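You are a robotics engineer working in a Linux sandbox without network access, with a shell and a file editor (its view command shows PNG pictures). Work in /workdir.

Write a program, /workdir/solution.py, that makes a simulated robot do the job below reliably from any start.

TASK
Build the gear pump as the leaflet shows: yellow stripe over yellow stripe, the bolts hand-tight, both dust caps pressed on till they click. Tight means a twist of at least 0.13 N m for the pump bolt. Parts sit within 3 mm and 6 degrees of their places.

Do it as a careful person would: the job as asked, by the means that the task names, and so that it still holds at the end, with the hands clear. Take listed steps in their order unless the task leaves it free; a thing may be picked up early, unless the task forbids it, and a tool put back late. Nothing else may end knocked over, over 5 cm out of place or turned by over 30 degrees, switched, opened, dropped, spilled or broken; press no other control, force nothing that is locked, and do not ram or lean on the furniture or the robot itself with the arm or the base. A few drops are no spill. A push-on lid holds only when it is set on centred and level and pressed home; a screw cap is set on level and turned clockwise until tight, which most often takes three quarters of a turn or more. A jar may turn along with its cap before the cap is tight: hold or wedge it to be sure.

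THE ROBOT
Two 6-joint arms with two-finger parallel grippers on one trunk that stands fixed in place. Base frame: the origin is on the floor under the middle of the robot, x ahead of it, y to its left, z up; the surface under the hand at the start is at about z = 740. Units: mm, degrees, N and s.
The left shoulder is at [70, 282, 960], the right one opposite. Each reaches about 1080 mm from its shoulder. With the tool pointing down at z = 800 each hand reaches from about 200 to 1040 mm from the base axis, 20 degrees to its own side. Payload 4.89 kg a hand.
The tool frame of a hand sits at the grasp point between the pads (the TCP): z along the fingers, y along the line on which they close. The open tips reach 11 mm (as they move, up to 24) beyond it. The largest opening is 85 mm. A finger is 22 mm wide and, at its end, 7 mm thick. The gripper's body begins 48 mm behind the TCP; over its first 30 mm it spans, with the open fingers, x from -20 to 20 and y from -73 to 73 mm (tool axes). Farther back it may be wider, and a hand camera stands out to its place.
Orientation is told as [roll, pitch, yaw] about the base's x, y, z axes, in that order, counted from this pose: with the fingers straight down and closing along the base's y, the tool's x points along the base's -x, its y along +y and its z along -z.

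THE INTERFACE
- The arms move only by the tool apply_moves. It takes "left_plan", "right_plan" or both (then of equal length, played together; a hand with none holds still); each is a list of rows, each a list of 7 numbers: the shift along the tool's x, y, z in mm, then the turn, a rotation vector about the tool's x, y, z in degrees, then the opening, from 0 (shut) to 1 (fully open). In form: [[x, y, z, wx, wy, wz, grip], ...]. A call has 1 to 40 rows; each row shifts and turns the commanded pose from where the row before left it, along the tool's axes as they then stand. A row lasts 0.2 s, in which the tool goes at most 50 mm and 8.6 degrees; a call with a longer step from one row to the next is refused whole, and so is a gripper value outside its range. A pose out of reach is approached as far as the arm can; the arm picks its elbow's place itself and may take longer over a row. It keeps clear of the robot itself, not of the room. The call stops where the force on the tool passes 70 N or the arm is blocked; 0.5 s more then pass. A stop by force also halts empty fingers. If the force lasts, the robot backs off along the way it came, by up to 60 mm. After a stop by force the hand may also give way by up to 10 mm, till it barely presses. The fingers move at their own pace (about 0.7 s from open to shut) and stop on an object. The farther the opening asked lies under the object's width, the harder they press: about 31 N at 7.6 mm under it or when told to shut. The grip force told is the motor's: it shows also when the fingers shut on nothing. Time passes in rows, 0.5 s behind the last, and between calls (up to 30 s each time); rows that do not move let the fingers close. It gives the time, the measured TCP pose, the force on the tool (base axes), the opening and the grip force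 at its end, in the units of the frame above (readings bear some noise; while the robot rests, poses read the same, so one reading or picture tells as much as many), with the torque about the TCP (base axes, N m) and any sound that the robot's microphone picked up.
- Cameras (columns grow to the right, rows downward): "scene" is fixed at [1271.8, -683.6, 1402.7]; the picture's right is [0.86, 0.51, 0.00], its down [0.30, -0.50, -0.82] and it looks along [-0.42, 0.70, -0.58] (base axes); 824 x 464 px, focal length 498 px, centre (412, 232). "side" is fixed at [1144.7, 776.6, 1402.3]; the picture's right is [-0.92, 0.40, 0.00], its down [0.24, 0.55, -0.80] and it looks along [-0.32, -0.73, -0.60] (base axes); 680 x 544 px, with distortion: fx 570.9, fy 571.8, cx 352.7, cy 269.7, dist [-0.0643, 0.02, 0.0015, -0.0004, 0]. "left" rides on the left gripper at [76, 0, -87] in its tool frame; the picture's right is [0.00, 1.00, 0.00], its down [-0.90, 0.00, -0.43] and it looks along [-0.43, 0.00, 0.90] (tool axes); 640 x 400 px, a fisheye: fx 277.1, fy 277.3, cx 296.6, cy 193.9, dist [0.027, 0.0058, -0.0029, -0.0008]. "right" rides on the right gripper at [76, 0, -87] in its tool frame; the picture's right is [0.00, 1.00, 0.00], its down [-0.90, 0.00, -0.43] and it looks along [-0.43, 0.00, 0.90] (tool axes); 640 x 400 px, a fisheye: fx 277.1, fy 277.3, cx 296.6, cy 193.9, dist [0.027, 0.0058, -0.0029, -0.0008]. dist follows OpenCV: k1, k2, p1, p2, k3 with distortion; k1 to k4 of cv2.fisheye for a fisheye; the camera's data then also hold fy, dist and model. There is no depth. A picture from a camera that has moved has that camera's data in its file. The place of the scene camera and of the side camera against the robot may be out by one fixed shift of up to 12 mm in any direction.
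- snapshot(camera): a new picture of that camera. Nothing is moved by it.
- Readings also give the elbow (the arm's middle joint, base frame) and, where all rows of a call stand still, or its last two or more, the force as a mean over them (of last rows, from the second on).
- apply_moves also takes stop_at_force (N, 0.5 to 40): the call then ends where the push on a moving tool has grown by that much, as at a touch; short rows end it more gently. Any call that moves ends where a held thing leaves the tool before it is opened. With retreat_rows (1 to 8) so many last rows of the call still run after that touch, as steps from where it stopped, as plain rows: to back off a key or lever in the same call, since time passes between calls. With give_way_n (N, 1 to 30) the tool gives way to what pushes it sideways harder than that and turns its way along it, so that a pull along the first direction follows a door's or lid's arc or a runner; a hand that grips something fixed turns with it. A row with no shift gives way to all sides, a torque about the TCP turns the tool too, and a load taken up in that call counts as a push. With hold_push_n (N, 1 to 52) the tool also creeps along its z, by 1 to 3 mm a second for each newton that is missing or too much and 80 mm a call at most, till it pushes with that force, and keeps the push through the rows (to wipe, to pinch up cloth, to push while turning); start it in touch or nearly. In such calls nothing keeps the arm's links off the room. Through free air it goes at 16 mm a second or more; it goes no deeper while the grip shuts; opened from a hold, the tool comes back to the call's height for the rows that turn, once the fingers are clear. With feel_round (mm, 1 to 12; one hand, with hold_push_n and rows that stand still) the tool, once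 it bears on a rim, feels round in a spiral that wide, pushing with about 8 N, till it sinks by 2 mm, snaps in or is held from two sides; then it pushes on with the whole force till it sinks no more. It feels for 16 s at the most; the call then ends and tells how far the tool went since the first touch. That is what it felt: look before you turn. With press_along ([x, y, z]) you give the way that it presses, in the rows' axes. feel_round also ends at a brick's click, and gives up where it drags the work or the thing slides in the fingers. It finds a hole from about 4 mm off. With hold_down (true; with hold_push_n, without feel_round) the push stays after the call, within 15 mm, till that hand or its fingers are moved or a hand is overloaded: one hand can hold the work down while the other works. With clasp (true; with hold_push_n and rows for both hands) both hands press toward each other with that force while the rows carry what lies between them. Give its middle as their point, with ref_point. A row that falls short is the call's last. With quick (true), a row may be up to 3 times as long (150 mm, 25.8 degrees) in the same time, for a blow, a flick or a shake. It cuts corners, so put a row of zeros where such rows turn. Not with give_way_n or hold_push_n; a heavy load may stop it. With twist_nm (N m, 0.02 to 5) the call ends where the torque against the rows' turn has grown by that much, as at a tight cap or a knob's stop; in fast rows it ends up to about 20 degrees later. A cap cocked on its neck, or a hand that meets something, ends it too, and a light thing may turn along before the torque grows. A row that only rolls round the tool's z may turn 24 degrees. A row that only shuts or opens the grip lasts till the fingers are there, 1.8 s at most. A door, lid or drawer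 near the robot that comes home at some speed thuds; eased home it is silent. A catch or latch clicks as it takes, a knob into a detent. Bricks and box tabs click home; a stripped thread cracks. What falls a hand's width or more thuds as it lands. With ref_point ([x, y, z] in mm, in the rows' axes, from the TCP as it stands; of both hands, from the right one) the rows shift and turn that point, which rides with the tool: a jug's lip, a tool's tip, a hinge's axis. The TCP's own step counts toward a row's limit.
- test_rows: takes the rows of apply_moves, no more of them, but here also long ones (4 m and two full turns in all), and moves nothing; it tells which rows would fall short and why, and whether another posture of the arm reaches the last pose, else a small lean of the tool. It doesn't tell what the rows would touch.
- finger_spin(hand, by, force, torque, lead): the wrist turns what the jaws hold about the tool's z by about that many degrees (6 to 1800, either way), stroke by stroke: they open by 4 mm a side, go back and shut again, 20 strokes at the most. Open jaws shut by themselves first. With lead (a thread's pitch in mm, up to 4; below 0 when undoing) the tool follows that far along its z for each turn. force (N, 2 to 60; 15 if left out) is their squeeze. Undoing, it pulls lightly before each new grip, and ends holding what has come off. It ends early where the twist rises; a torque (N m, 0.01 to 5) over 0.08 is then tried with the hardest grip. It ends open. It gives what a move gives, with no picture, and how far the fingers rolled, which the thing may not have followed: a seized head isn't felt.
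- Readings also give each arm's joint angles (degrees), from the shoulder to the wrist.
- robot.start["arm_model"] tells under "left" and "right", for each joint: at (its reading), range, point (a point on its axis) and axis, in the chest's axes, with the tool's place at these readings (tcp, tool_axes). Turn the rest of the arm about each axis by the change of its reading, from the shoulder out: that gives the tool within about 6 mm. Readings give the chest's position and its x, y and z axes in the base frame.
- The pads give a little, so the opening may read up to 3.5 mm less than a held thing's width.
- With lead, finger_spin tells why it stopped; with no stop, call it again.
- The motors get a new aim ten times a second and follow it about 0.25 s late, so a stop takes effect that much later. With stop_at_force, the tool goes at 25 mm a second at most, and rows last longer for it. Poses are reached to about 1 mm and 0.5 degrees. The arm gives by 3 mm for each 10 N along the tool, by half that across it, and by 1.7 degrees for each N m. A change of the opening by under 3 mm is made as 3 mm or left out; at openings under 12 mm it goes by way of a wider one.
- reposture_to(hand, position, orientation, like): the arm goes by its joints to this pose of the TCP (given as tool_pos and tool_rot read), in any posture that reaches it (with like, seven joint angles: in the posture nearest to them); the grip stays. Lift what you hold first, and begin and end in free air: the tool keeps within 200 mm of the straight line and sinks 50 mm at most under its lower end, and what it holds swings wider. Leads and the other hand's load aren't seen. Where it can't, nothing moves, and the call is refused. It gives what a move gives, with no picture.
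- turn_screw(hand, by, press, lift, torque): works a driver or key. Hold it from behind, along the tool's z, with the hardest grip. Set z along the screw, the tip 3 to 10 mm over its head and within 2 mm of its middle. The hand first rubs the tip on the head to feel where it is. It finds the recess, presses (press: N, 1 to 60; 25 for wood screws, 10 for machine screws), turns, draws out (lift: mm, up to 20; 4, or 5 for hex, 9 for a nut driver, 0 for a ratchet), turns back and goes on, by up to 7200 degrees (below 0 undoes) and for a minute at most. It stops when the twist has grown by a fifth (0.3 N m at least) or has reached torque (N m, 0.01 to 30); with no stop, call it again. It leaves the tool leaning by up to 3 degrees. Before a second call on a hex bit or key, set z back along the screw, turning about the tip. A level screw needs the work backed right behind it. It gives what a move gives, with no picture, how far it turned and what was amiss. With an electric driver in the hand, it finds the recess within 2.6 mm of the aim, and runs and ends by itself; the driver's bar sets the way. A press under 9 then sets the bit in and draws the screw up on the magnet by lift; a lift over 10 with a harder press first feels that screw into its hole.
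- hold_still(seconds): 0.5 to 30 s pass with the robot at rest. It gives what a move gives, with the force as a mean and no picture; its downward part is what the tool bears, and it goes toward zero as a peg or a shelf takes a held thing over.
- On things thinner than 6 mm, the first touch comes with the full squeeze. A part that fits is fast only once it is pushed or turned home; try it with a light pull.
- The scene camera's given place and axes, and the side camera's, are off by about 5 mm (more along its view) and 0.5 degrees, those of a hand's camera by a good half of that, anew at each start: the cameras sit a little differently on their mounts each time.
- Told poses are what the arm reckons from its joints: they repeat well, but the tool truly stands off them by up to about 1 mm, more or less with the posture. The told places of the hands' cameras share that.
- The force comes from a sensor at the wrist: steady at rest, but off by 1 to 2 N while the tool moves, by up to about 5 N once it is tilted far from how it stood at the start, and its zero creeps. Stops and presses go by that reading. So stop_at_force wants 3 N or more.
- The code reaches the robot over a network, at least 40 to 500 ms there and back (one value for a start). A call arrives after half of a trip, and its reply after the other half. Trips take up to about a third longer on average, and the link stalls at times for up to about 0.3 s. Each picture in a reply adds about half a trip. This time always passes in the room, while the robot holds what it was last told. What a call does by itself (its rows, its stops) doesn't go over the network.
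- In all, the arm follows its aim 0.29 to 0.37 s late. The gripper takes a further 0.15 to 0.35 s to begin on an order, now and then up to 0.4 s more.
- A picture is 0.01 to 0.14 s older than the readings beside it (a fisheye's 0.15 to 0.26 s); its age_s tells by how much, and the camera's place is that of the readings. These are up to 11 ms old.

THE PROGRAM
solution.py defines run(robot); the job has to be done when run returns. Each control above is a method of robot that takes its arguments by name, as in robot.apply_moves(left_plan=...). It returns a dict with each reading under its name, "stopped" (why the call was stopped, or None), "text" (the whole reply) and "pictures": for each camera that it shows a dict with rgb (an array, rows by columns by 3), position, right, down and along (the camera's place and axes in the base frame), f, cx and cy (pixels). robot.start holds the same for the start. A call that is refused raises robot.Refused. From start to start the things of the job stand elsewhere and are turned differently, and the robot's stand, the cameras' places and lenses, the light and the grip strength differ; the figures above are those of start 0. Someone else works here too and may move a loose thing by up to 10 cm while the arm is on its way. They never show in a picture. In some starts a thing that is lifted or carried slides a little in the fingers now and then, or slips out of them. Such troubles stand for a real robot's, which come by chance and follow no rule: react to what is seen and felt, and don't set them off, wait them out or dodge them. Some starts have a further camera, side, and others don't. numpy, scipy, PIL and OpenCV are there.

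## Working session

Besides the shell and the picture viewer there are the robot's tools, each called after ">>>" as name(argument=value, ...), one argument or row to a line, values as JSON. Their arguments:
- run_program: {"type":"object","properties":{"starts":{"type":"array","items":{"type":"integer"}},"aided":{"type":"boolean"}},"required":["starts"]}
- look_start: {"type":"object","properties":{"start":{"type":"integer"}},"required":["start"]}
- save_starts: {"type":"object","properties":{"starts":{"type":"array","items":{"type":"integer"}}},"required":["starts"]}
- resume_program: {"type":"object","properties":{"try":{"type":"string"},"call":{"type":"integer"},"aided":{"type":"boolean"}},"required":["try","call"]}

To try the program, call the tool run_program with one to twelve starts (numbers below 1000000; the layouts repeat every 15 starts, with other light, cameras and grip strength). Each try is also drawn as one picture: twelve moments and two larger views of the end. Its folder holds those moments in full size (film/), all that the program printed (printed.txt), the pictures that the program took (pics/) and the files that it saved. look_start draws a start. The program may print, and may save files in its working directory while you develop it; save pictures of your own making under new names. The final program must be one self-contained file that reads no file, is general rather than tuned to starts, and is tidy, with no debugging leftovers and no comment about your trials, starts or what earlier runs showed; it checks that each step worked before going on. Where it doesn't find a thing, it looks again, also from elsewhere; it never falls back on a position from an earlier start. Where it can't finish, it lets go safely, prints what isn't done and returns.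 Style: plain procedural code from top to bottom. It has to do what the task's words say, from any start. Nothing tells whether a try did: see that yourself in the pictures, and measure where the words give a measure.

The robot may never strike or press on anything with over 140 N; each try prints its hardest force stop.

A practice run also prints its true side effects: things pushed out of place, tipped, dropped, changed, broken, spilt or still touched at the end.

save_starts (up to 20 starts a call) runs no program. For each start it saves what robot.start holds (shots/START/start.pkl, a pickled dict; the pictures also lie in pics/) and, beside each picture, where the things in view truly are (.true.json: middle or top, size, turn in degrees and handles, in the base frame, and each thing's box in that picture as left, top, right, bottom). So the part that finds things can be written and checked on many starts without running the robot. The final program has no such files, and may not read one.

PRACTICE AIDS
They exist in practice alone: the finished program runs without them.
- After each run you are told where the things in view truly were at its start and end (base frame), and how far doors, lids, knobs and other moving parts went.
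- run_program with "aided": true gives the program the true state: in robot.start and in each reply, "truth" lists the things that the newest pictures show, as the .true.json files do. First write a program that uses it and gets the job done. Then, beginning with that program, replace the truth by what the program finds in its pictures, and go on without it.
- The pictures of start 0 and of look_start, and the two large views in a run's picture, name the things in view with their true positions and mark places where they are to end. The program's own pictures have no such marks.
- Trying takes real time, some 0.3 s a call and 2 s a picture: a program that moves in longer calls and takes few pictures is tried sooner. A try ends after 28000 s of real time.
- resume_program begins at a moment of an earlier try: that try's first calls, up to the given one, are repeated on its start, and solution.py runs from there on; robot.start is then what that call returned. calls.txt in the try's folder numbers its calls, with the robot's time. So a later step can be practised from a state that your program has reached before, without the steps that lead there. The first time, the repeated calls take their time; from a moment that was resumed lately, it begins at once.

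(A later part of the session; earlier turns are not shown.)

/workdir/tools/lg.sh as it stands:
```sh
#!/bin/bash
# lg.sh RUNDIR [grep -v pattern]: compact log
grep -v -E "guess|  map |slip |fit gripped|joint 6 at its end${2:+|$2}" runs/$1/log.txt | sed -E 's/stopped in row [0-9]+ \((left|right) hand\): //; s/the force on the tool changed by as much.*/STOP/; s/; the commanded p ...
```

```bash
cd /workdir; cat tools/devhooks.py; cat tools/exp1.py
```

```text
# ---- development hooks
import os, sys, json, pickle, time, traceback
np.set_printoptions(precision=2, suppress=True, linewidth=200)
DEV = {"calls": 0, "last_move": 0, "log": None, "truth": [], "n": 0, "troubles": [], "pics": 0}
NAMES = {'bronze bushing': 'bushing', 'dowel pin': 'dowel', 'gear housing': 'housing', 'pump cover': 'cover', 'blue dust cap': 'blue cap', 'red dust cap': 'red cap', 'pump bolt': 'bolt'}


def log(*a):
    if DEV["log"] is None:
        DEV["log"] = open("log.txt", "a")
    print("%4d %6.0f" % (DEV["calls"], world["reply"].get("t", 0)), *a, file=DEV["log"], flush=True)


class Watch:
    def __init__(self, robot):
        self.robot, self.start, self.Refused = robot, robot.start, robot.Refused

    def __getattr__(self, name):
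        def call(**k):
            DEV["calls"] += 1
            r = getattr(self.robot, name)(**k)
            if name == "apply_moves":
                DEV["last_move"] = DEV["calls"]
            if name == "snapshot":
                DEV["pics"] += 1
            if r.get("truth"):
                DEV["truth"] = r["truth"]
            if r.get("heard") or (r.get("stopped") and not k.get("stop_at_force")) or (r.get("stopped") and "push" not in r["stopped"] and "force" not in r["stopped"]):
                log("   !!", name, "stopped:", r.get("stopped"), "heard:", r.get("heard"), r.get((world["busy"] or "left") + "_tool_pos") if "left the" in str(r.get("stopped")) else "")
            odd = {key: v for key, v in r.items() if "reach" in key or "short" in key or "leant" in key}
            if odd:
                log("   !!", odd)
            return r
        return call


def watch(robot):
    return Watch(robot)


def true_near(thing):
    T = DEV["truth"]
    T = T.get("things", []) if isinstance(T, dict) else T
    T = [t for t in T if isinstance(t, dict) and NAMES.get(t.get("name"), t.get("name")) == thing["kind"] and "centre" in t]
    t = min(T, key=lambda t: length(np.array(t["centre"]) - middle_of(thing)), default=None)
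    return "true %s%s" % (np.array(t["centre"]), " tilt %s" % t["tilt"] if t["tilt"] else "") if t else ""


def log_true(thing, tool, pose):
    T = DEV["truth"]
    T = T.get("things", []) if isinstance(T, dict) else T
    T = [t for t in T if NAMES.get(t.get("name"), t.get("name")) == thing["kind"]]
    mid = carry(tool @ pose, thing["middle"])
    if T:
        t = min(T, key=lambda t: length(np.array(t["centre"]) - mid))
        off = np.array(t["centre"]) - mid
        log("   true in hand: world", off, "tool", off @ tool[:3, :3], "tilt", t["tilt"], "SLID" if 1.9 < length(off) < 40 else "")


def log_trouble():
    tb = traceback.extract_tb(sys.exc_info()[2])
    text = str(sys.exc_info()[1]) + " @ " + ">".join(f.name for f in tb[1:]) + ("" if sys.exc_info()[0] is Trouble else " CRASH " + traceback.format_exc())
    DEV["troubles"].append((len(STEPS) - len(world["steps"]), text))
    log("  TROUBLE", text)


def log_map():
    for t in world["things"]:
        log("  map", t["kind"], middle_of(t), "%.0f" % yaw_of(t["pose"]), "%.2f" % t.get("score", 0))


def keep_view(view, thing, pose, name):
    points = outline_of(thing, pose, eye_of(view), [])[0]
    if not len(points):
        return
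    uv = project(view, carry(pose, points))
    c, h = (uv.min(0) + uv.max(0)) / 2, (uv.max(0) - uv.min(0)).max() / 2 + 12
    s = 200 / h
    M = np.array([[s, 0, -(c[0] - h) * s], [0, s, -(c[1] - h) * s]])
    im = cv2.warpAffine(np.ascontiguousarray(np.clip(view["rgb"] * (105, 125, 110), 0, 255).astype(np.uint8)[:, :, ::-1]), M, (400, 400), flags=cv2.INTER_CUBIC)
    for q in uv @ M[:, :2].T + M[:, 2]:
        cv2.circle(im, (int(round(q[0])), int(round(q[1]))), 1, (255, 0, 255), -1)
    cv2.imwrite("v%04d_%s_%s.jpg" % (DEV["calls"], name, thing["kind"].replace(" ", "")), im)


def state():
    return {k: v for k, v in world.items() if k not in ("robot", "reply")}


def checkpoint(n):
    if DEV["last_move"] != DEV["calls"]:
        play(world["busy"] or "left", [world["aim"][world["busy"] or "left"]])
    pickle.dump((state(), DEV["calls"]), open("w%02d.pkl" % n if n >= 0 else "wmap.pkl", "wb"))
    log("STEP", n, world["steps"][0][0], "cpu %.0f" % time.process_time())
    if n == DEV.get("stop"):
        raise Trouble("dev stop")


def resumed():
    if os.path.exists("/workdir/dev.json"):
        DEV.update(json.load(open("/workdir/dev.json")))
    if world["reply"].get("t", 0) < 1:
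        return False
    for path in DEV["resume"].split():
        saved, DEV["calls"] = pickle.load(open(path, "rb"))
        if all(gap(saved["aim"][h], tool_pose(h))[0] < 2.5 for h in SIDE):
            break
    log("resumed", path)
    DEV["skip early"] = "wmap" not in path
    DEV["last_move"] = DEV["calls"]
    world.update(saved)
    upgrade()
    return True


def upgrade():
    world.setdefault("surveys", 1)
    for t in world["things"]:
        if t["kind"] == "base":
            t["pieces"] = PIECES["base"]
        if "floor" in t and "on" not in t:
            t.update(make_rest(t["way"], t["floor"], named("tall rack")[0] if t["floor"] > BENCH + 20 and not t["fitted"] else None))
    if not named("rail"):
        world["things"] += [make_thing("rail", flat(x, 0, BENCH), [slab(None, 70, 1800, 0, 88)]) for x in world["bench"][:, 0] + (-45, 45)]


def summary():
    log("END", len(world["steps"]), "left; pics", DEV["pics"], "cpu %.0f" % time.process_time())


_look = look


def look(hand):
    view = _look(hand)
    DEV["n"] += 1
    pickle.dump({"hand": hand, "tool": tool_pose(hand), "width": opening(hand), "state": state(), "truth": DEV["truth"]}, open("s%04d.pkl" % DEV["calls"], "wb"))
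    return view


_learn_the_bench, _fetch_early, _do_step, _check_the_map = learn_the_bench, fetch_early, do_step, check_the_map


def learn_the_bench():
    if not resumed():
        _learn_the_bench()
        log_map()
        checkpoint(-1)
    return True


def check_the_map():
    if not DEV.get("skip early"):
        _check_the_map()


def fetch_early():
    if not DEV.get("skip early"):
        _fetch_early()
    if DEV.get("only early"):
        world["steps"] = []


def do_step(step):
    global PATIENCE
    checkpoint(len(STEPS) - len(world["steps"]))
    if not DEV.get("inject"):
        return _do_step(step)
    PATIENCE, DEV["armed"] = 2, int(RNG.uniform() < DEV["inject"].get(step[0], DEV["inject"]["all"])) * DEV.get("again", 1)
    if DEV.get("from"):
        DEV.setdefault("first", DEV["from"][RNG.integers(len(DEV["from"]))])
        DEV["armed"] *= STEPS.index(step) >= DEV["first"]
    try:
        _do_step(step)
    except Trouble:
        log("  GAVE UP")
        if step[0] in PLATES or "gear" in step[0]:
            raise
        if loose(step[0]):
            lost = [t for t in loose(step[0]) if t.get("confirmed")]
            for t in lost[:1]:
                t["kind"] = "lost"


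RNG = np.random.default_rng()
_play, _finish_part = play, finish_part


def play(hand, poses, **options):
    if DEV.get("armed") and world["held"] and sys._getframe(1).f_code.co_name == "travel" and (not DEV.get("near") or sys._getframe(2).f_code.co_name == "fit"):
        DEV["armed"] -= 1
        world["troubles"] = []
        k, grip = int(RNG.integers(len(poses))), world["grip"][hand]
        if DEV.get("near"):
            k = int(RNG.choice(np.nonzero(length(((np.array(poses) @ world["held"]["pose"])[:, :2, 3] - world["pump"][hand][:2, 3])) < DEV["near"])[0]))
        if k > 36:
            _play(hand, poses[:k - 30])
            poses, k = poses[k - 30:], 30
        way = np.array([world["aim"][hand], *poses[:k + 3]])
        steps = inverse(way[:-1]) @ way[1:]
        grips = np.where(np.arange(len(steps)) < k, grip, world["held"]["grip"]["width"] + 12)
        note(world["robot"].apply_moves(**{hand + "_plan": np.c_[steps[:, :3, 3], turn_of(steps), np.minimum(grips / 85, 1)].tolist()}))
        world["aim"][hand], world["grip"][hand] = tool_pose(hand), grips[-1]
        set_grip(hand, grips[-1] + 5)
        log("   INJECT", (tool_pose(hand) @ world["held"]["pose"])[:3, 3], "pump", (inverse(world["pump"][hand]) @ tool_pose(hand) @ world["held"]["pose"])[:3, 3])
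        set_grip(hand, grip)
        return False
    return _play(hand, poses, **options)


def finish_part(step):
    if DEV.get("inject") and step[0] == "bolt":
        return True
    return _finish_part(step)


def say(text):
    r = world["robot"].snapshot(camera="scene")
    T = [t for t in r["truth"] if t["name"] in ("pump bolt",) and t["centre"][2] > 790 and t["centre"][0] > 860 and t["centre"][1] > -100]
    P = [t["centre"] for t in r["truth"] if t["name"] in ("pump cover", "gear housing", "wear plate")]
    print(text, tool_pose("right")[:3, 3], force_on("right"), opening("right"), [(t["centre"], t["yaw"], t["tilt"]) for t in T], np.ravel(P).astype(int), flush=True)


def build():
    saved, DEV["calls"] = pickle.load(open("/workdir/runs/036_start112/made.pkl", "rb"))
    world.update(saved)
    hand = "right"
    world["grip"]["right"] = 0
    say("start")
    set_grip(hand, 28)
    say("open")
    world["robot"].hold_still(seconds=1)
    say("later")
    draw_back(hand)
    say("back")
    raise Trouble("end")


def clear_the_hands():
    pass
```

```bash
cd /workdir; sed -n 311,334p runs/047_start152/log.txt | cut -c1-330; echo ------; sed -n 273,288p runs/047_start152/log.txt | cut -c1-330; echo -----; grep -n "STEP 11" runs/047_start145/log.txt; W=300 tools/lg.sh 047_start145 | awk '/STEP 11/,0' | head -40
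```

```text
 546   1490    close in 22 lying [ 694.41 -324.21  747.78] moved 1.0 0.1 true [ 821. -142.  834.]
 548   1494    gripped 9.3 [-1.2  0.5 -0.2]
 550   1495    fit gripped [0.07 0.01 0.06] share 0.91
 550   1495    slip [0.32 0.51 0.63] [0.04 0.1  0.08]
 554   1505    in hand [ 0.05  0.01  0.    0.04 -0.02] 0.91 wide [ 0.2  -0.54  0.66  0.72 -0.03] 0.88 width 9.3
 554   1505    true in hand: world [-36.36  -0.45 -78.85] tool [82.56 -0.49 26.89] tilt 0 
 557   1513    felt left -0.5 force [0.  0.7 0. ] moment [-0.23 -0.23 -0.14] off [0.57 0.26] None
 561   1524    touch right over 1.5
 563   1527    spin tilt 0.0 [15.63 62.04 31.91 93.95 90.    0.54]
 567   1531    !! finger_spin stopped: it turns too hard, or the strokes slip, at about 0.28 N m heard: None 
 567   1563    spin [-1.03 -0.47 -0.68] 29.7 [0.01, -0.14, 0.0] {'stopped': 'it turns too hard, or the strokes slip, at about 0.28 N m', 't': 1562.8, 'fingers rolled': 202.0, 'strokes': 4}
 571   1572    touch right over 1.4
 576   1581    cover [ 0.73  0.4  -0.08] [-0.03  0.01 -0.85] share 0.85
 576   1581    cover stripe 0.48 0.08
 576   1581   TROUBLE the bolt is not tight on the cover @ finish_part>finish_part
 579   1588    touch right over 1.4
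 581   1592    spin tilt 0.0 [15.55 62.13 31.72 93.86 90.    1.26]
 585   1596    !! finger_spin stopped: it turns too hard, or the strokes slip, at about 0.28 N m heard: None 
 585   1627    spin [-2.1   0.36 -0.98] 29.7 [0.04, -0.17, 0.01] {'stopped': 'it turns too hard, or the strokes slip, at about 0.28 N m', 't': 1627.0, 'fingers rolled': 203.0, 'strokes': 4}
 589   1636    touch right over 1.5
 594   1645    cover [ 0.86  0.41 -0.08] [-0.03  0.05 -0.68] share 0.89
 594   1645    cover stripe 0.48 0.08
 594   1645   TROUBLE the bolt is not tight on the cover @ finish_part>finish_part
 597   1652    touch right over 1.7
------
 485   1261    close in 22 lying [ 820.35 -259.45  747.78] moved 1.5 0.3 true [ 821. -260.  747.] tilt 85
 487   1265    gripped 9.3 [-0.2 -0.7 -0.1]
 489   1266    fit gripped [0.26 0.17 0.07] share 0.74
 489   1266    slip [0.27 0.12 0.68] [-0.13 -0.   -0.27]
 493   1275    in hand [-0.27 -0.02 -0.02 -0.04  0.29] 0.74 wide [-0.18  0.01 -0.17 -1.02  0.29] 0.77 width 9.3
 493   1275    true in hand: world [ 0.19 -0.62 -0.66] tool [ 0.67 -0.63  0.08] tilt 0 
 496   1283    felt left 0.1 force [ 0.3 -0.1  0.4] moment [-0.04 -0.23 -0.16] off [-0.   -0.34] None
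 500   1295    touch right over -0.6
 502   1298    spin tilt 0.0 [ 10.59  49.06  56.66 105.72  90.    -4.38]
 506   1344    spin [ 0.54 -0.27 -1.68] 29.1 [0.08, -0.03, 0.0] {'stopped': None, 't': 1343.8, 'fingers rolled': 600.0, 'strokes': 5}
 510   1390    spin [ 0.44 -0.57 -1.08] 28.8 [0.04, -0.01, 0.0] {'stopped': None, 't': 1389.6, 'fingers rolled': 600.0, 'strokes': 5}
 514   1394    !! finger_spin stopped: the twist at the wrist rose to the torque asked for heard: None 
 514   1421    spin [-0.06 -0.27 -1.38] 28.5 [0.06, -0.04, 0.0] {'stopped': 'the twist at the wrist rose to the torque asked for', 't': 1421.3, 'fingers rolled': 258.0, 'strokes': 4}
 518   1430    touch right over -6.6
 523   1440    cover [-0.03  0.11 -0.08] [ 0.    0.   -0.05] share 0.88
 523   1440    cover stripe 0.49 0.08
-----
198: 364    750 STEP 11 bolt cpu 79
 364 750 STEP 11 bolt cpu 79
 364 750 plan bolt [894.67 -244.57 747.78] lying fit right tilt 38 cost 2.0 [821.32 141.59 801.89]
 369 763 close in 55.0 lying [894.16 -243.67 747.78] moved 1.0 0.5 true [894. -244. 747.] tilt 85
 372 768 close in 22 lying [894.32 -243.08 747.78] moved 1.5 0.2 true [894. -244. 747.] tilt 85
 374 773 gripped 9.2 [-1. -0.5 1.]
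 380 786 in hand [-0.29 -0.03 -0.01 -0.06 0.02] 0.88 wide [-0.21 -0.45 0.41 -0.86 0.05] 0.91 width 9.2
 380 786 true in hand: world [0.05 -0.56 -0.16] tool [-0.11 -0.46 0.34] tilt 0 
 383 794 felt left -0.8 force [0.1 -0.2 0.1] moment [-0.04 -0.05 -0.06] off [0.13 0.22] None
 389 814 touch left over -6.6
 391 818 spin tilt 0.0 [10.65 49.28 56.31 105.59 90. -4.46]
 395 862 spin [0.97 0.97 -0.33] 29.2 [-0.05, -0.14, 0.0] {'stopped': None, 't': 862.0, 'fingers rolled': 600.0, 'strokes': 5}
 399 907 spin [-1.03 0.47 0.27] 29.2 [-0.05, -0.11, -0.01] {'stopped': None, 't': 907.4, 'fingers rolled': 600.0, 'strokes': 5}
 403 953 spin [-0.23 0.27 1.07] 29.2 [-0.1, -0.11, -0.01] {'stopped': None, 't': 953.3, 'fingers rolled': 600.0, 'strokes': 5}
 407 998 spin [-0.33 -0.23 0.27] 29.2 [-0.05, -0.06, -0.01] {'stopped': None, 't': 998.2, 'fingers rolled': 600.0, 'strokes': 5}
 411 1044 spin [-0.73 0.37 1.37] 29.2 [-0.04, -0.09, 0.01] {'stopped': None, 't': 1044.3, 'fingers rolled': 600.0, 'strokes': 5}
 415 1090 spin [1.07 -0.03 0.27] 29.2 [-0.02, -0.03, 0.01] {'stopped': None, 't': 1090.0, 'fingers rolled': 600.0, 'strokes': 5}
 419 1100 touch left over -6.1
 424 1110 cover [0.1 0.74 -0.16] [-0.01 0. 0.38] share 0.77
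 424 1110 cover stripe 0.53 0.08
 424 1110 TROUBLE the bolt is not tight on the cover @ finish_part>finish_part
 427 1118 touch left over -6.2
 429 1122 spin tilt 0.0 [10.64 49.32 56.24 105.55 90. -4.]
 433 1167 spin [1.25 0.99 1.27] 29.2 [0.01, -0.06, 0.01] {'stopped': None, 't': 1166.6, 'fingers rolled': 600.0, 'strokes': 5}
 437 1212 spin [-0.75 0.29 0.87] 29.2 [-0.01, 0.0, 0.01] {'stopped': None, 't': 1212.3, 'fingers rolled': 600.0, 'strokes': 5}
 441 1258 spin [0.05 -0.51 0.27] 29.2 [-0.01, 0.01, 0.01] {'stopped': None, 't': 1258.1, 'fingers rolled': 600.0, 'strokes': 5}
 445 1303 spin [0.55 0.39 -1.13] 29.2 [-0.04, -0.01, 0.01] {'stopped': None, 't': 1303.4, 'fingers rolled': 600.0, 'strokes': 5}
 449 1349 spin [-0.45 -0.11 0.77] 29.2 [-0.07, -0.01, 0.01] {'stopped': None, 't': 1348.9, 'fingers rolled': 600.0, 'strokes': 5}
 453 1394 spin [-0.75 0.59 0.37] 28.9 [-0.02, 0.0, 0.01] {'stopped': None, 't': 1394.2, 'fingers rolled': 600.0, 'strokes': 5}
 457 1404 touch left over -6.2
 462 1413 cover [0.45 0.46 -0.14] [-0.06 -0.02 0.27] share 0.84
 462 1413 cover stripe 0.54 0.08
 462 1413 TROUBLE the bolt is not tight on the cover @ finish_part>finish_part
 465 1422 touch left over -6.5
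 467 1426 spin tilt 0.0 [10.66 49.31 56.26 105.56 90. -4.08]
 471 1471 spin [-0.26 1.31 0.77] 28.1 [0.0, 0.02, 0.02] {'stopped': None, 't': 1470.7, 'fingers rolled': 600.0, 'strokes': 5}
 475 1516 spin [0.64 0.61 -0.73] 25.9 [-0.02, 0.01, 0.03] {'stopped': None, 't': 1516.0, 'fingers rolled': 600.0, 'strokes': 5}
 479 1563 spin [0.64 0.61 0.97] 25.9 [0.03, 0.0, 0.01] {'stopped': None, 't': 1562.8, 'fingers rolled': 600.0, 'strokes': 5}
 483 1609 spin [-0.06 0.71 0.37] 25.9 [0.05, 0.01, 0.02] {'stopped': None, 't': 1609.4, 'fingers rolled': 600.0, 'strokes': 5}
 487 1655 spin [-0.46 0.21 -0.23] 25.9 [-0.01, 0.0, 0.03] {'stopped': None, 't': 1655.4, 'fingers rolled': 600.0, 'strokes': 5}
 491 1702 spin [0.64 0.11 1.17] 25.9 [0.09, -0.07, 0.02] {'stopped': None, 't': 1701.6, 'fingers rolled': 600.0, 'strokes': 5}
```

```bash
cd /workdir; for r in runs/03[7-9]_start112 runs/04[0-3]_start112; do echo == $r; cut -c1-300 $r/printed.txt | head -24; done
```

```text
== runs/037_start112
Stopped: 't'
Not done: bolt, bolt, red cap, blue cap
== runs/038_start112
start 1334.5 [('plate', [859.0, -100.0, 806.0], 90.0, 0), ('using', [861.0, -100.0, 822.0], 90.0, 0), ('cover', [861.0, -100.0, 854.0], 89.0, 0), (' bolt', [882.0, -57.0, 841.0], -164.0, 8), (' bolt', [879.0, -142.0, 834.0], -110.0, 0), (' bolt', [841.0, -58.0, 834.0], 165.0, 0)]
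{'name': 'pump bolt', 'centre': [882.0, -57.0, 841.0], 'size': [20.0, 20.0, 76.0], 'yaw': -164.0, 'tilt': 8, 'foot_top_z': [802.0, 880.0]}
shift [-0.05 -0.59  0.  ] -0.5675231554629144
touched 1.7 1351.6 [('plate', [859.0, -100.0, 806.0], 90.0, 0), ('using', [861.0, -100.0, 822.0], 90.0, 0), ('cover', [861.0, -100.0, 854.0], 89.0, 0), (' bolt', [882.0, -57.0, 841.0], -165.0, 8), (' bolt', [879.0, -142.0, 834.0], -110.0, 0), (' bolt', [841.0, -58.0, 834.0], 165.0, 0)]
right [880.93 -58.7  889.75] [15.16 68.4  19.36 87.76 90.   15.74]
grip force [ 0.2  0.4 -0.1] 19.1 [881.2 -58.4 890.3]
gripped 1359.0 [('plate', [859.0, -100.0, 806.0], 90.0, 0), ('using', [861.0, -100.0, 822.0], 90.0, 0), ('cover', [861.0, -100.0, 854.0], 89.0, 0), (' bolt', [882.0, -57.0, 841.0], -165.0, 8), (' bolt', [879.0, -142.0, 834.0], -110.0, 0), (' bolt', [841.0, -58.0, 834.0], 165.0, 0)]
{'stopped': 'it turns too hard, or the strokes slip, at about 0.27 N m', 't': 1388.5, 'fingers rolled': 167.0, 'strokes': 4} [878.2 -58.2 889.3]
spun 1388.5 [('plate', [859.0, -100.0, 806.0], 90.0, 0), ('using', [860.0, -100.0, 822.0], 89.0, 0), ('cover', [860.0, -100.0, 854.0], 89.0, 0), (' bolt', [882.0, -58.0, 841.0], -166.0, 8), (' bolt', [879.0, -142.0, 834.0], -110.0, 0), (' bolt', [841.0, -58.0, 834.0], 165.0, 0)]
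grip force [ 2.9  2.7 -0.2] 19.1 [881.1 -58.4 890. ]
gripped 1393.4 [('plate', [859.0, -100.0, 806.0], 90.0, 0), ('using', [860.0, -100.0, 822.0], 89.0, 0), ('cover', [860.0, -100.0, 854.0], 89.0, 0), (' bolt', [882.0, -58.0, 841.0], -166.0, 8), (' bolt', [879.0, -142.0, 834.0], -110.0, 0), (' bolt', [841.0, -58.0, 834.0], 165.0, 0)]
{'stopped': 'it turns too hard, or the strokes slip, at about 0.27 N m', 't': 1423.8, 'fingers rolled': 167.0, 'strokes': 4} [877.1 -58.3 888.5]
spun 1423.8 [('plate', [859.0, -100.0, 806.0], 90.0, 0), ('using', [860.0, -100.0, 822.0], 89.0, 0), ('cover', [860.0, -100.0, 854.0], 89.0, 0), (' bolt', [882.0, -58.0, 841.0], -166.0, 8), (' bolt', [879.0, -142.0, 834.0], -110.0, 0), (' bolt', [841.0, -58.0, 834.0], 165.0, 0)]
grip force [ 0.  -0.2  0.2] 19.1 [881.3 -58.4 889.5]
gripped 1428.8 [('plate', [859.0, -100.0, 806.0], 90.0, 0), ('using', [860.0, -100.0, 822.0], 89.0, 0), ('cover', [860.0, -100.0, 854.0], 89.0, 0), (' bolt', [882.0, -58.0, 841.0], -166.0, 8), (' bolt', [879.0, -142.0, 834.0], -110.0, 0), (' bolt', [841.0, -58.0, 834.0], 165.0, 0)]
{'stopped': 'the twist at the wrist rose to the torque asked for', 't': 1458.3, 'fingers rolled': 167.0, 'strokes': 4} [877.7 -58.5 888.5]
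spun 1458.3 [('plate', [859.0, -100.0, 806.0], 90.0, 0), ('using', [860.0, -100.0, 822.0], 89.0, 0), ('cover', [861.0, -100.0, 854.0], 89.0, 0), (' bolt', [882.0, -58.0, 841.0], -166.0, 8), (' bolt', [879.0, -142.0, 834.0], -110.0, 0), (' bolt', [841.0, -58.0, 834.0], 165.0, 0)]
end 1473.2 [('plate', [859.0, -100.0, 806.0], 90.0, 0), ('using', [860.0, -100.0, 822.0], 89.0, 0), ('cover', [861.0, -100.0, 854.0], 89.0, 0), (' bolt', [882.0, -58.0, 841.0], -166.0, 8), (' bolt', [879.0, -142.0, 834.0], -110.0, 0), (' bolt', [841.0, -58.0, 834.0], 165.0, 0)]
Not done: bolt, bolt, red cap, blue cap
== runs/039_start112
{'by': -120, 'torque': 1.0, 'lead': -1.5} {'stopped': None, 't': 1350.7, 'fingers rolled': -120.0, 'strokes': 2} [877.2 -58.  889.2] 29.9 0.0
spun 1350.7 [([882.0, -57.0, 841.0], -164.0, 8)]
{'by': -120, 'torque': 1.0, 'lead': -1.5} {'stopped': None, 't': 1369.3, 'fingers rolled': -120.0, 'strokes': 2} [876.4 -57.2 888.6] 28.7 0.0
spun 1369.3 [([882.0, -57.0, 841.0], -164.0, 8)]
{'by': -120, 'torque': 1.0, 'lead': -1.5} {'stopped': None, 't': 1399.1, 'fingers rolled': -120.0, 'strokes': 2} [876.  -57.  888.8] 73.7 0.1
spun 1399.1 [([882.0, -57.0, 841.0], -164.0, 8)]
open 1401.0 [([882.0, -57.0, 841.0], -164.0, 8)]
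{'by': 600, 'torque': 0.3, 'lead': 0.1} {'stopped': 'it turns too hard, or the strokes slip, at about 0.28 N m', 't': 1437.4, 'fingers rolled': 202.0, 'strokes': 4} [877.6 -58.4 888.7] 29.3 0.0
spun 1437.4 [([882.0, -58.0, 841.0], -166.0, 8)]
{'by': 600, 'torque': 0.3, 'lead': 0.1} {'stopped': 'it turns too hard, or the strokes slip, at about 0.27 N m', 't': 1467.4, 'fingers rolled': 162.0, 'strokes': 4} [877.9 -58.5 887.8] 29.3 0.0
spun 1467.4 [([882.0, -58.0, 841.0], -165.0, 8)]
{'by': 600, 'torque': 0.3, 'lead': 0.1} {'stopped': 'the twist at the wrist rose to the torque asked for', 't': 1532.0, 'fingers rolled': 424.0, 'strokes': 6} [878.3 -60.3 888.5] 49.6 0.1
spun 1532.0 [([882.0, -58.0, 841.0], -165.0, 8)]
end 1536.1 [([882.0, -58.0, 841.0], -165.0, 8)]
Not done: bolt, bolt, red cap, blue cap
== runs/040_start112
[0.1, -47.1, 0.0] [[-0.68 -0.    0.73]
 [ 0.    1.    0.  ]
 [-0.73  0.   -0.68]]
start [860.6 -59.3 922.7] [0.7 1.7 1.6] [-0.25, 0.35, -0.2] [([879.0, -58.0, 904.0], -169.0, 0)] [ 860  -99  806  860 -100  821  860 -100  854]
-0.2 [860.8 -58.6 918.5] [0.8 1.  1.4] [-0.17, 0.36, -0.12] [([879.0, -58.0, 900.0], -169.0, 0)] [ 860  -99  806  860 -100  821  860 -100  854]
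0.1 [861.  -58.8 914.8] [0.7 0.9 1.5] [-0.18, 0.36, -0.11] [([879.0, -58.0, 896.0], -169.0, 0)] [ 860  -99  806  860 -100  821  860 -100  854]
-0.1 [861.1 -58.8 910.6] [0.4 1.5 1.1] [-0.22, 0.28, -0.17] [([879.0, -58.0, 892.0], -169.0, 0)] [ 860  -99  806  860 -100  821  860 -100  854]
-0.3 [860.3 -58.  906.4] [1.  1.8 1.7] [-0.25, 0.4, -0.18] [([879.0, -57.0, 888.0], -169.0, 0)] [ 860  -99  806  860 -100  821  860 -100  854]
-0.3 [860.4 -58.2 902.4] [0.1 1.3 1.2] [-0.2, 0.28, -0.13] [([879.0, -57.0, 884.0], -169.0, 0)] [ 860  -99  806  860 -100  821  860 -100  854]
-0.9 [860.6 -58.1 897.8] [1.5 1.5 1.5] [-0.23, 0.44, -0.18] [([879.0, -57.0, 879.0], -169.0, 0)] [ 860  -99  806  860 -100  821  860 -100  854]
-0.2 [860.6 -58.1 894.5] [0.7 1.  1.6] [-0.17, 0.36, -0.1] [([879.0, -57.0, 876.0], -169.0, 0)] [ 860  -99  806  860 -100  821  860 -100  854]
-0.3 [860.1 -58.9 890.4] [0.8 0.9 1. ] [-0.17, 0.32, -0.07] [([878.0, -58.0, 872.0], -169.0, 0)] [ 860  -99  806  860 -100  821  860 -100  854]
-0.8 [860.1 -58.7 885.9] [0.7 1.8 1.6] [-0.23, 0.38, -0.2] [([878.0, -58.0, 867.0], -169.0, 0)] [ 860  -99  806  860 -100  821  860 -100  854]
2.7 [860.1 -58.6 885.4] [0.9 1.5 2.9] [-0.2, 0.35, -0.17] [([878.0, -58.0, 867.0], -169.0, 0)] [ 860  -99  806  860 -100  821  860 -100  854]
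open [860.1 -58.7 885.4] [0.6 1.5 2.5] [-0.21, 0.37, -0.18] [([879.0, -58.0, 840.0], -166.0, 0)] [ 860  -99  806  860 -100  821  860 -100  854]
later [860.1 -58.7 885.4] [0.6 1.5 2.5] [-0.21, 0.37, -0.18] [([879.0, -58.0, 840.0], -166.0, 0)] [ 860  -99  806  860 -100  821  860 -100  854]
Stopped: end
Not done: bolt, bolt, red cap, blue cap
== runs/041_start112
gripped [877.9 -58.2 889.6] [ 0.5 -1.5 -0.5] 19.7 [([882.0, -57.0, 841.0], -164.0, 8)] [ 859 -100  806  861 -100  822  861 -100  854]
4.1 [877.9 -58.2 889.6] [ -1.4  -0.5 -10.3] 19.7 [([882.0, -57.0, 841.0], -164.0, 8)] [ 859 -100  806  861 -100  822  861 -100  854]
8.0 [878.  -58.2 889.7] [ -2.4  -0.4 -21.2] 19.7 [([882.0, -57.0, 841.0], -164.0, 8)] [ 859 -100  806  861 -100  822  861 -100  854]
6.0 [878.5 -58.  895.7] [ -0.8   3.2 -19.8] 16.8 [([882.0, -57.0, 841.0], -165.0, 8)] [ 859 -100  806  861 -100  822  861 -100  854]
6.6 [878.5 -58.1 899.1] [ -1.2   3.  -20.8] 16.8 [([882.0, -57.0, 841.0], -165.0, 8)] [ 859 -100  806  861 -100  822  861 -100  854]
8.5 [878.5 -57.9 901.2] [ -0.1   3.  -24.5] 16.8 [([882.0, -57.0, 841.0], -165.0, 8)] [ 859 -100  806  861 -100  822  861 -100  854]
-0.9 [878.2 -58.  914.6] [-0.4  0.  -0.7] 0.0 [([882.0, -57.0, 841.0], -165.0, 8)] [ 859 -100  806  861 -100  822  861 -100  854]
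0.1 [878.5 -58.  918.5] [ 0.1 -0.3 -1.2] 0.0 [([882.0, -57.0, 841.0], -165.0, 8)] [ 859 -100  806  861 -100  822  861 -100  854]
0.5 [878.4 -57.9 922.1] [-0.1  0.3 -1.3] 0.0 [([882.0, -57.0, 841.0], -165.0, 8)] [ 859 -100  806  861 -100  822  861 -100  854]
Stopped: end
Not done: bolt, bolt, red cap, blue cap
== runs/042_start112
gripped [877.9 -58.2 889.6] [ 0.5 -1.  -0.6] 19.7 [([882.0, -57.0, 841.0], -164.0, 8)] [ 859 -100  806  861 -100  822  861 -100  854]
roll 10 [0.0, -0.05, -0.11] [878.  -58.7 889.7] [-0.5 -0.4 -0.7] 19.7 [([882.0, -57.0, 841.0], -161.0, 8)] [ 859 -100  806  861  -99  822  861 -100  854]
roll 20 [-0.26, -0.11, -0.16] [877.3 -59.1 889.4] [-4.9 -0.8 -0.7] 19.7 [([882.0, -57.0, 841.0], -160.0, 8)] [ 859 -100  806  861  -99  822  861 -100  854]
roll 30 [-0.35, -0.13, -0.16] [877.1 -59.2 889.1] [-4.9 -1.7 -1.6] 20.0 [([882.0, -57.0, 841.0], -160.0, 8)] [ 859 -100  806  861  -99  822  861 -100  854]
roll 0 [-0.07, -0.04, 0.13] [877.7 -58.1 889.1] [-1.1  0.3 -1.9] 19.7 [([882.0, -57.0, 841.0], -170.0, 8)] [ 859 -100  806  861  -99  822  861 -100  854]
push (4, 0, 0) [878.  -58.1 889.1] [-11.4  -0.4  -0.7] 19.7 [([882.0, -57.0, 841.0], -169.0, 8)] [ 859 -100  806  861 -100  822  861 -100  854]
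push (7, 0, 0) [878.3 -58.2 889. ] [-20.3  -2.5  -0.7] 19.7 [([882.0, -57.0, 841.0], -168.0, 8)] [ 859 -100  806  861 -100  822  861 -100  854]
push (-4, 0, 0) [877.9 -58.3 889.1] [12.9  3.5 -1.9] 19.7 [([882.0, -57.0, 841.0], -167.0, 8)] [ 859 -100  806  861 -100  822  860 -100  854]
push (0, 5, 0) [878.3 -57.9 889.1] [ -0.7 -10.3  -0.5] 19.7 [([882.0, -57.0, 841.0], -167.0, 8)] [ 859 -100  806  860 -100  822  860 -100  854]
push (0, -5, 0) [878.1 -58.5 889. ] [ 6.3 13.5 -1.6] 19.7 [([882.0, -58.0, 841.0], -167.0, 8)] [ 859 -100  806  860 -100  822  860 -100  854]
push (0, 0, 0) [878.2 -58.3 889. ] [ 1.4  2.3 -1.9] 19.7 [([882.0, -58.0, 841.0], -167.0, 8)] [ 859 -100  806  860 -100  822  860 -100  854]
pressed [877.1 -58.4 903.5] [-4.7 -1.4 23.1] 0.0 [([882.0, -58.0, 841.0], -166.0, 8)] [ 859 -100  806  860 -100  822  860 -100  854]
pressed [876.8 -58.3 902.7] [-12.4  -4.3  51.9] 0.0 [([882.0, -58.0, 840.0], -165.0, 8)] [ 859 -100  806  860 -100  822  860 -100  854]
(None, -240.0) [878.3 -57.9 885.8] [ 0.6  0.  -0.8] 28.7 [([882.0, -57.0, 841.0], -164.0, 8)] [ 859 -100  806  861  -99  822  861  -99  854]
Stopped: end
Not done: bolt, bolt, red cap, blue cap
== runs/043_start112
start [860.6 -58.6 886.5] [0.  2.1 1.4] 9.3 [([879.0, -58.0, 868.0], -169.0, 0)] [ 860  -99  806  860 -100  821  860 -100  854]
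open [860.6 -58.6 886.6] [0.4 1.9 2.1] 28.1 [([879.0, -58.0, 840.0], -165.0, 0)] [ 860  -99  806  860 -100  821  860 -100  854]
later [860.6 -58.6 886.6] [0.4 1.9 2.1] 28.1 [([879.0, -58.0, 840.0], -165.0, 0)] [ 860  -99  806  860 -100  821  860 -100  854]
back [860.4 -58.5 922.7] [0.6 0.9 1.7] 28.1 [([879.0, -58.0, 840.0], -165.0, 0)] [ 860  -99  806  860 -100  821  860 -100  854]
Stopped: end
Not done: bolt, bolt, red cap, blue cap
```

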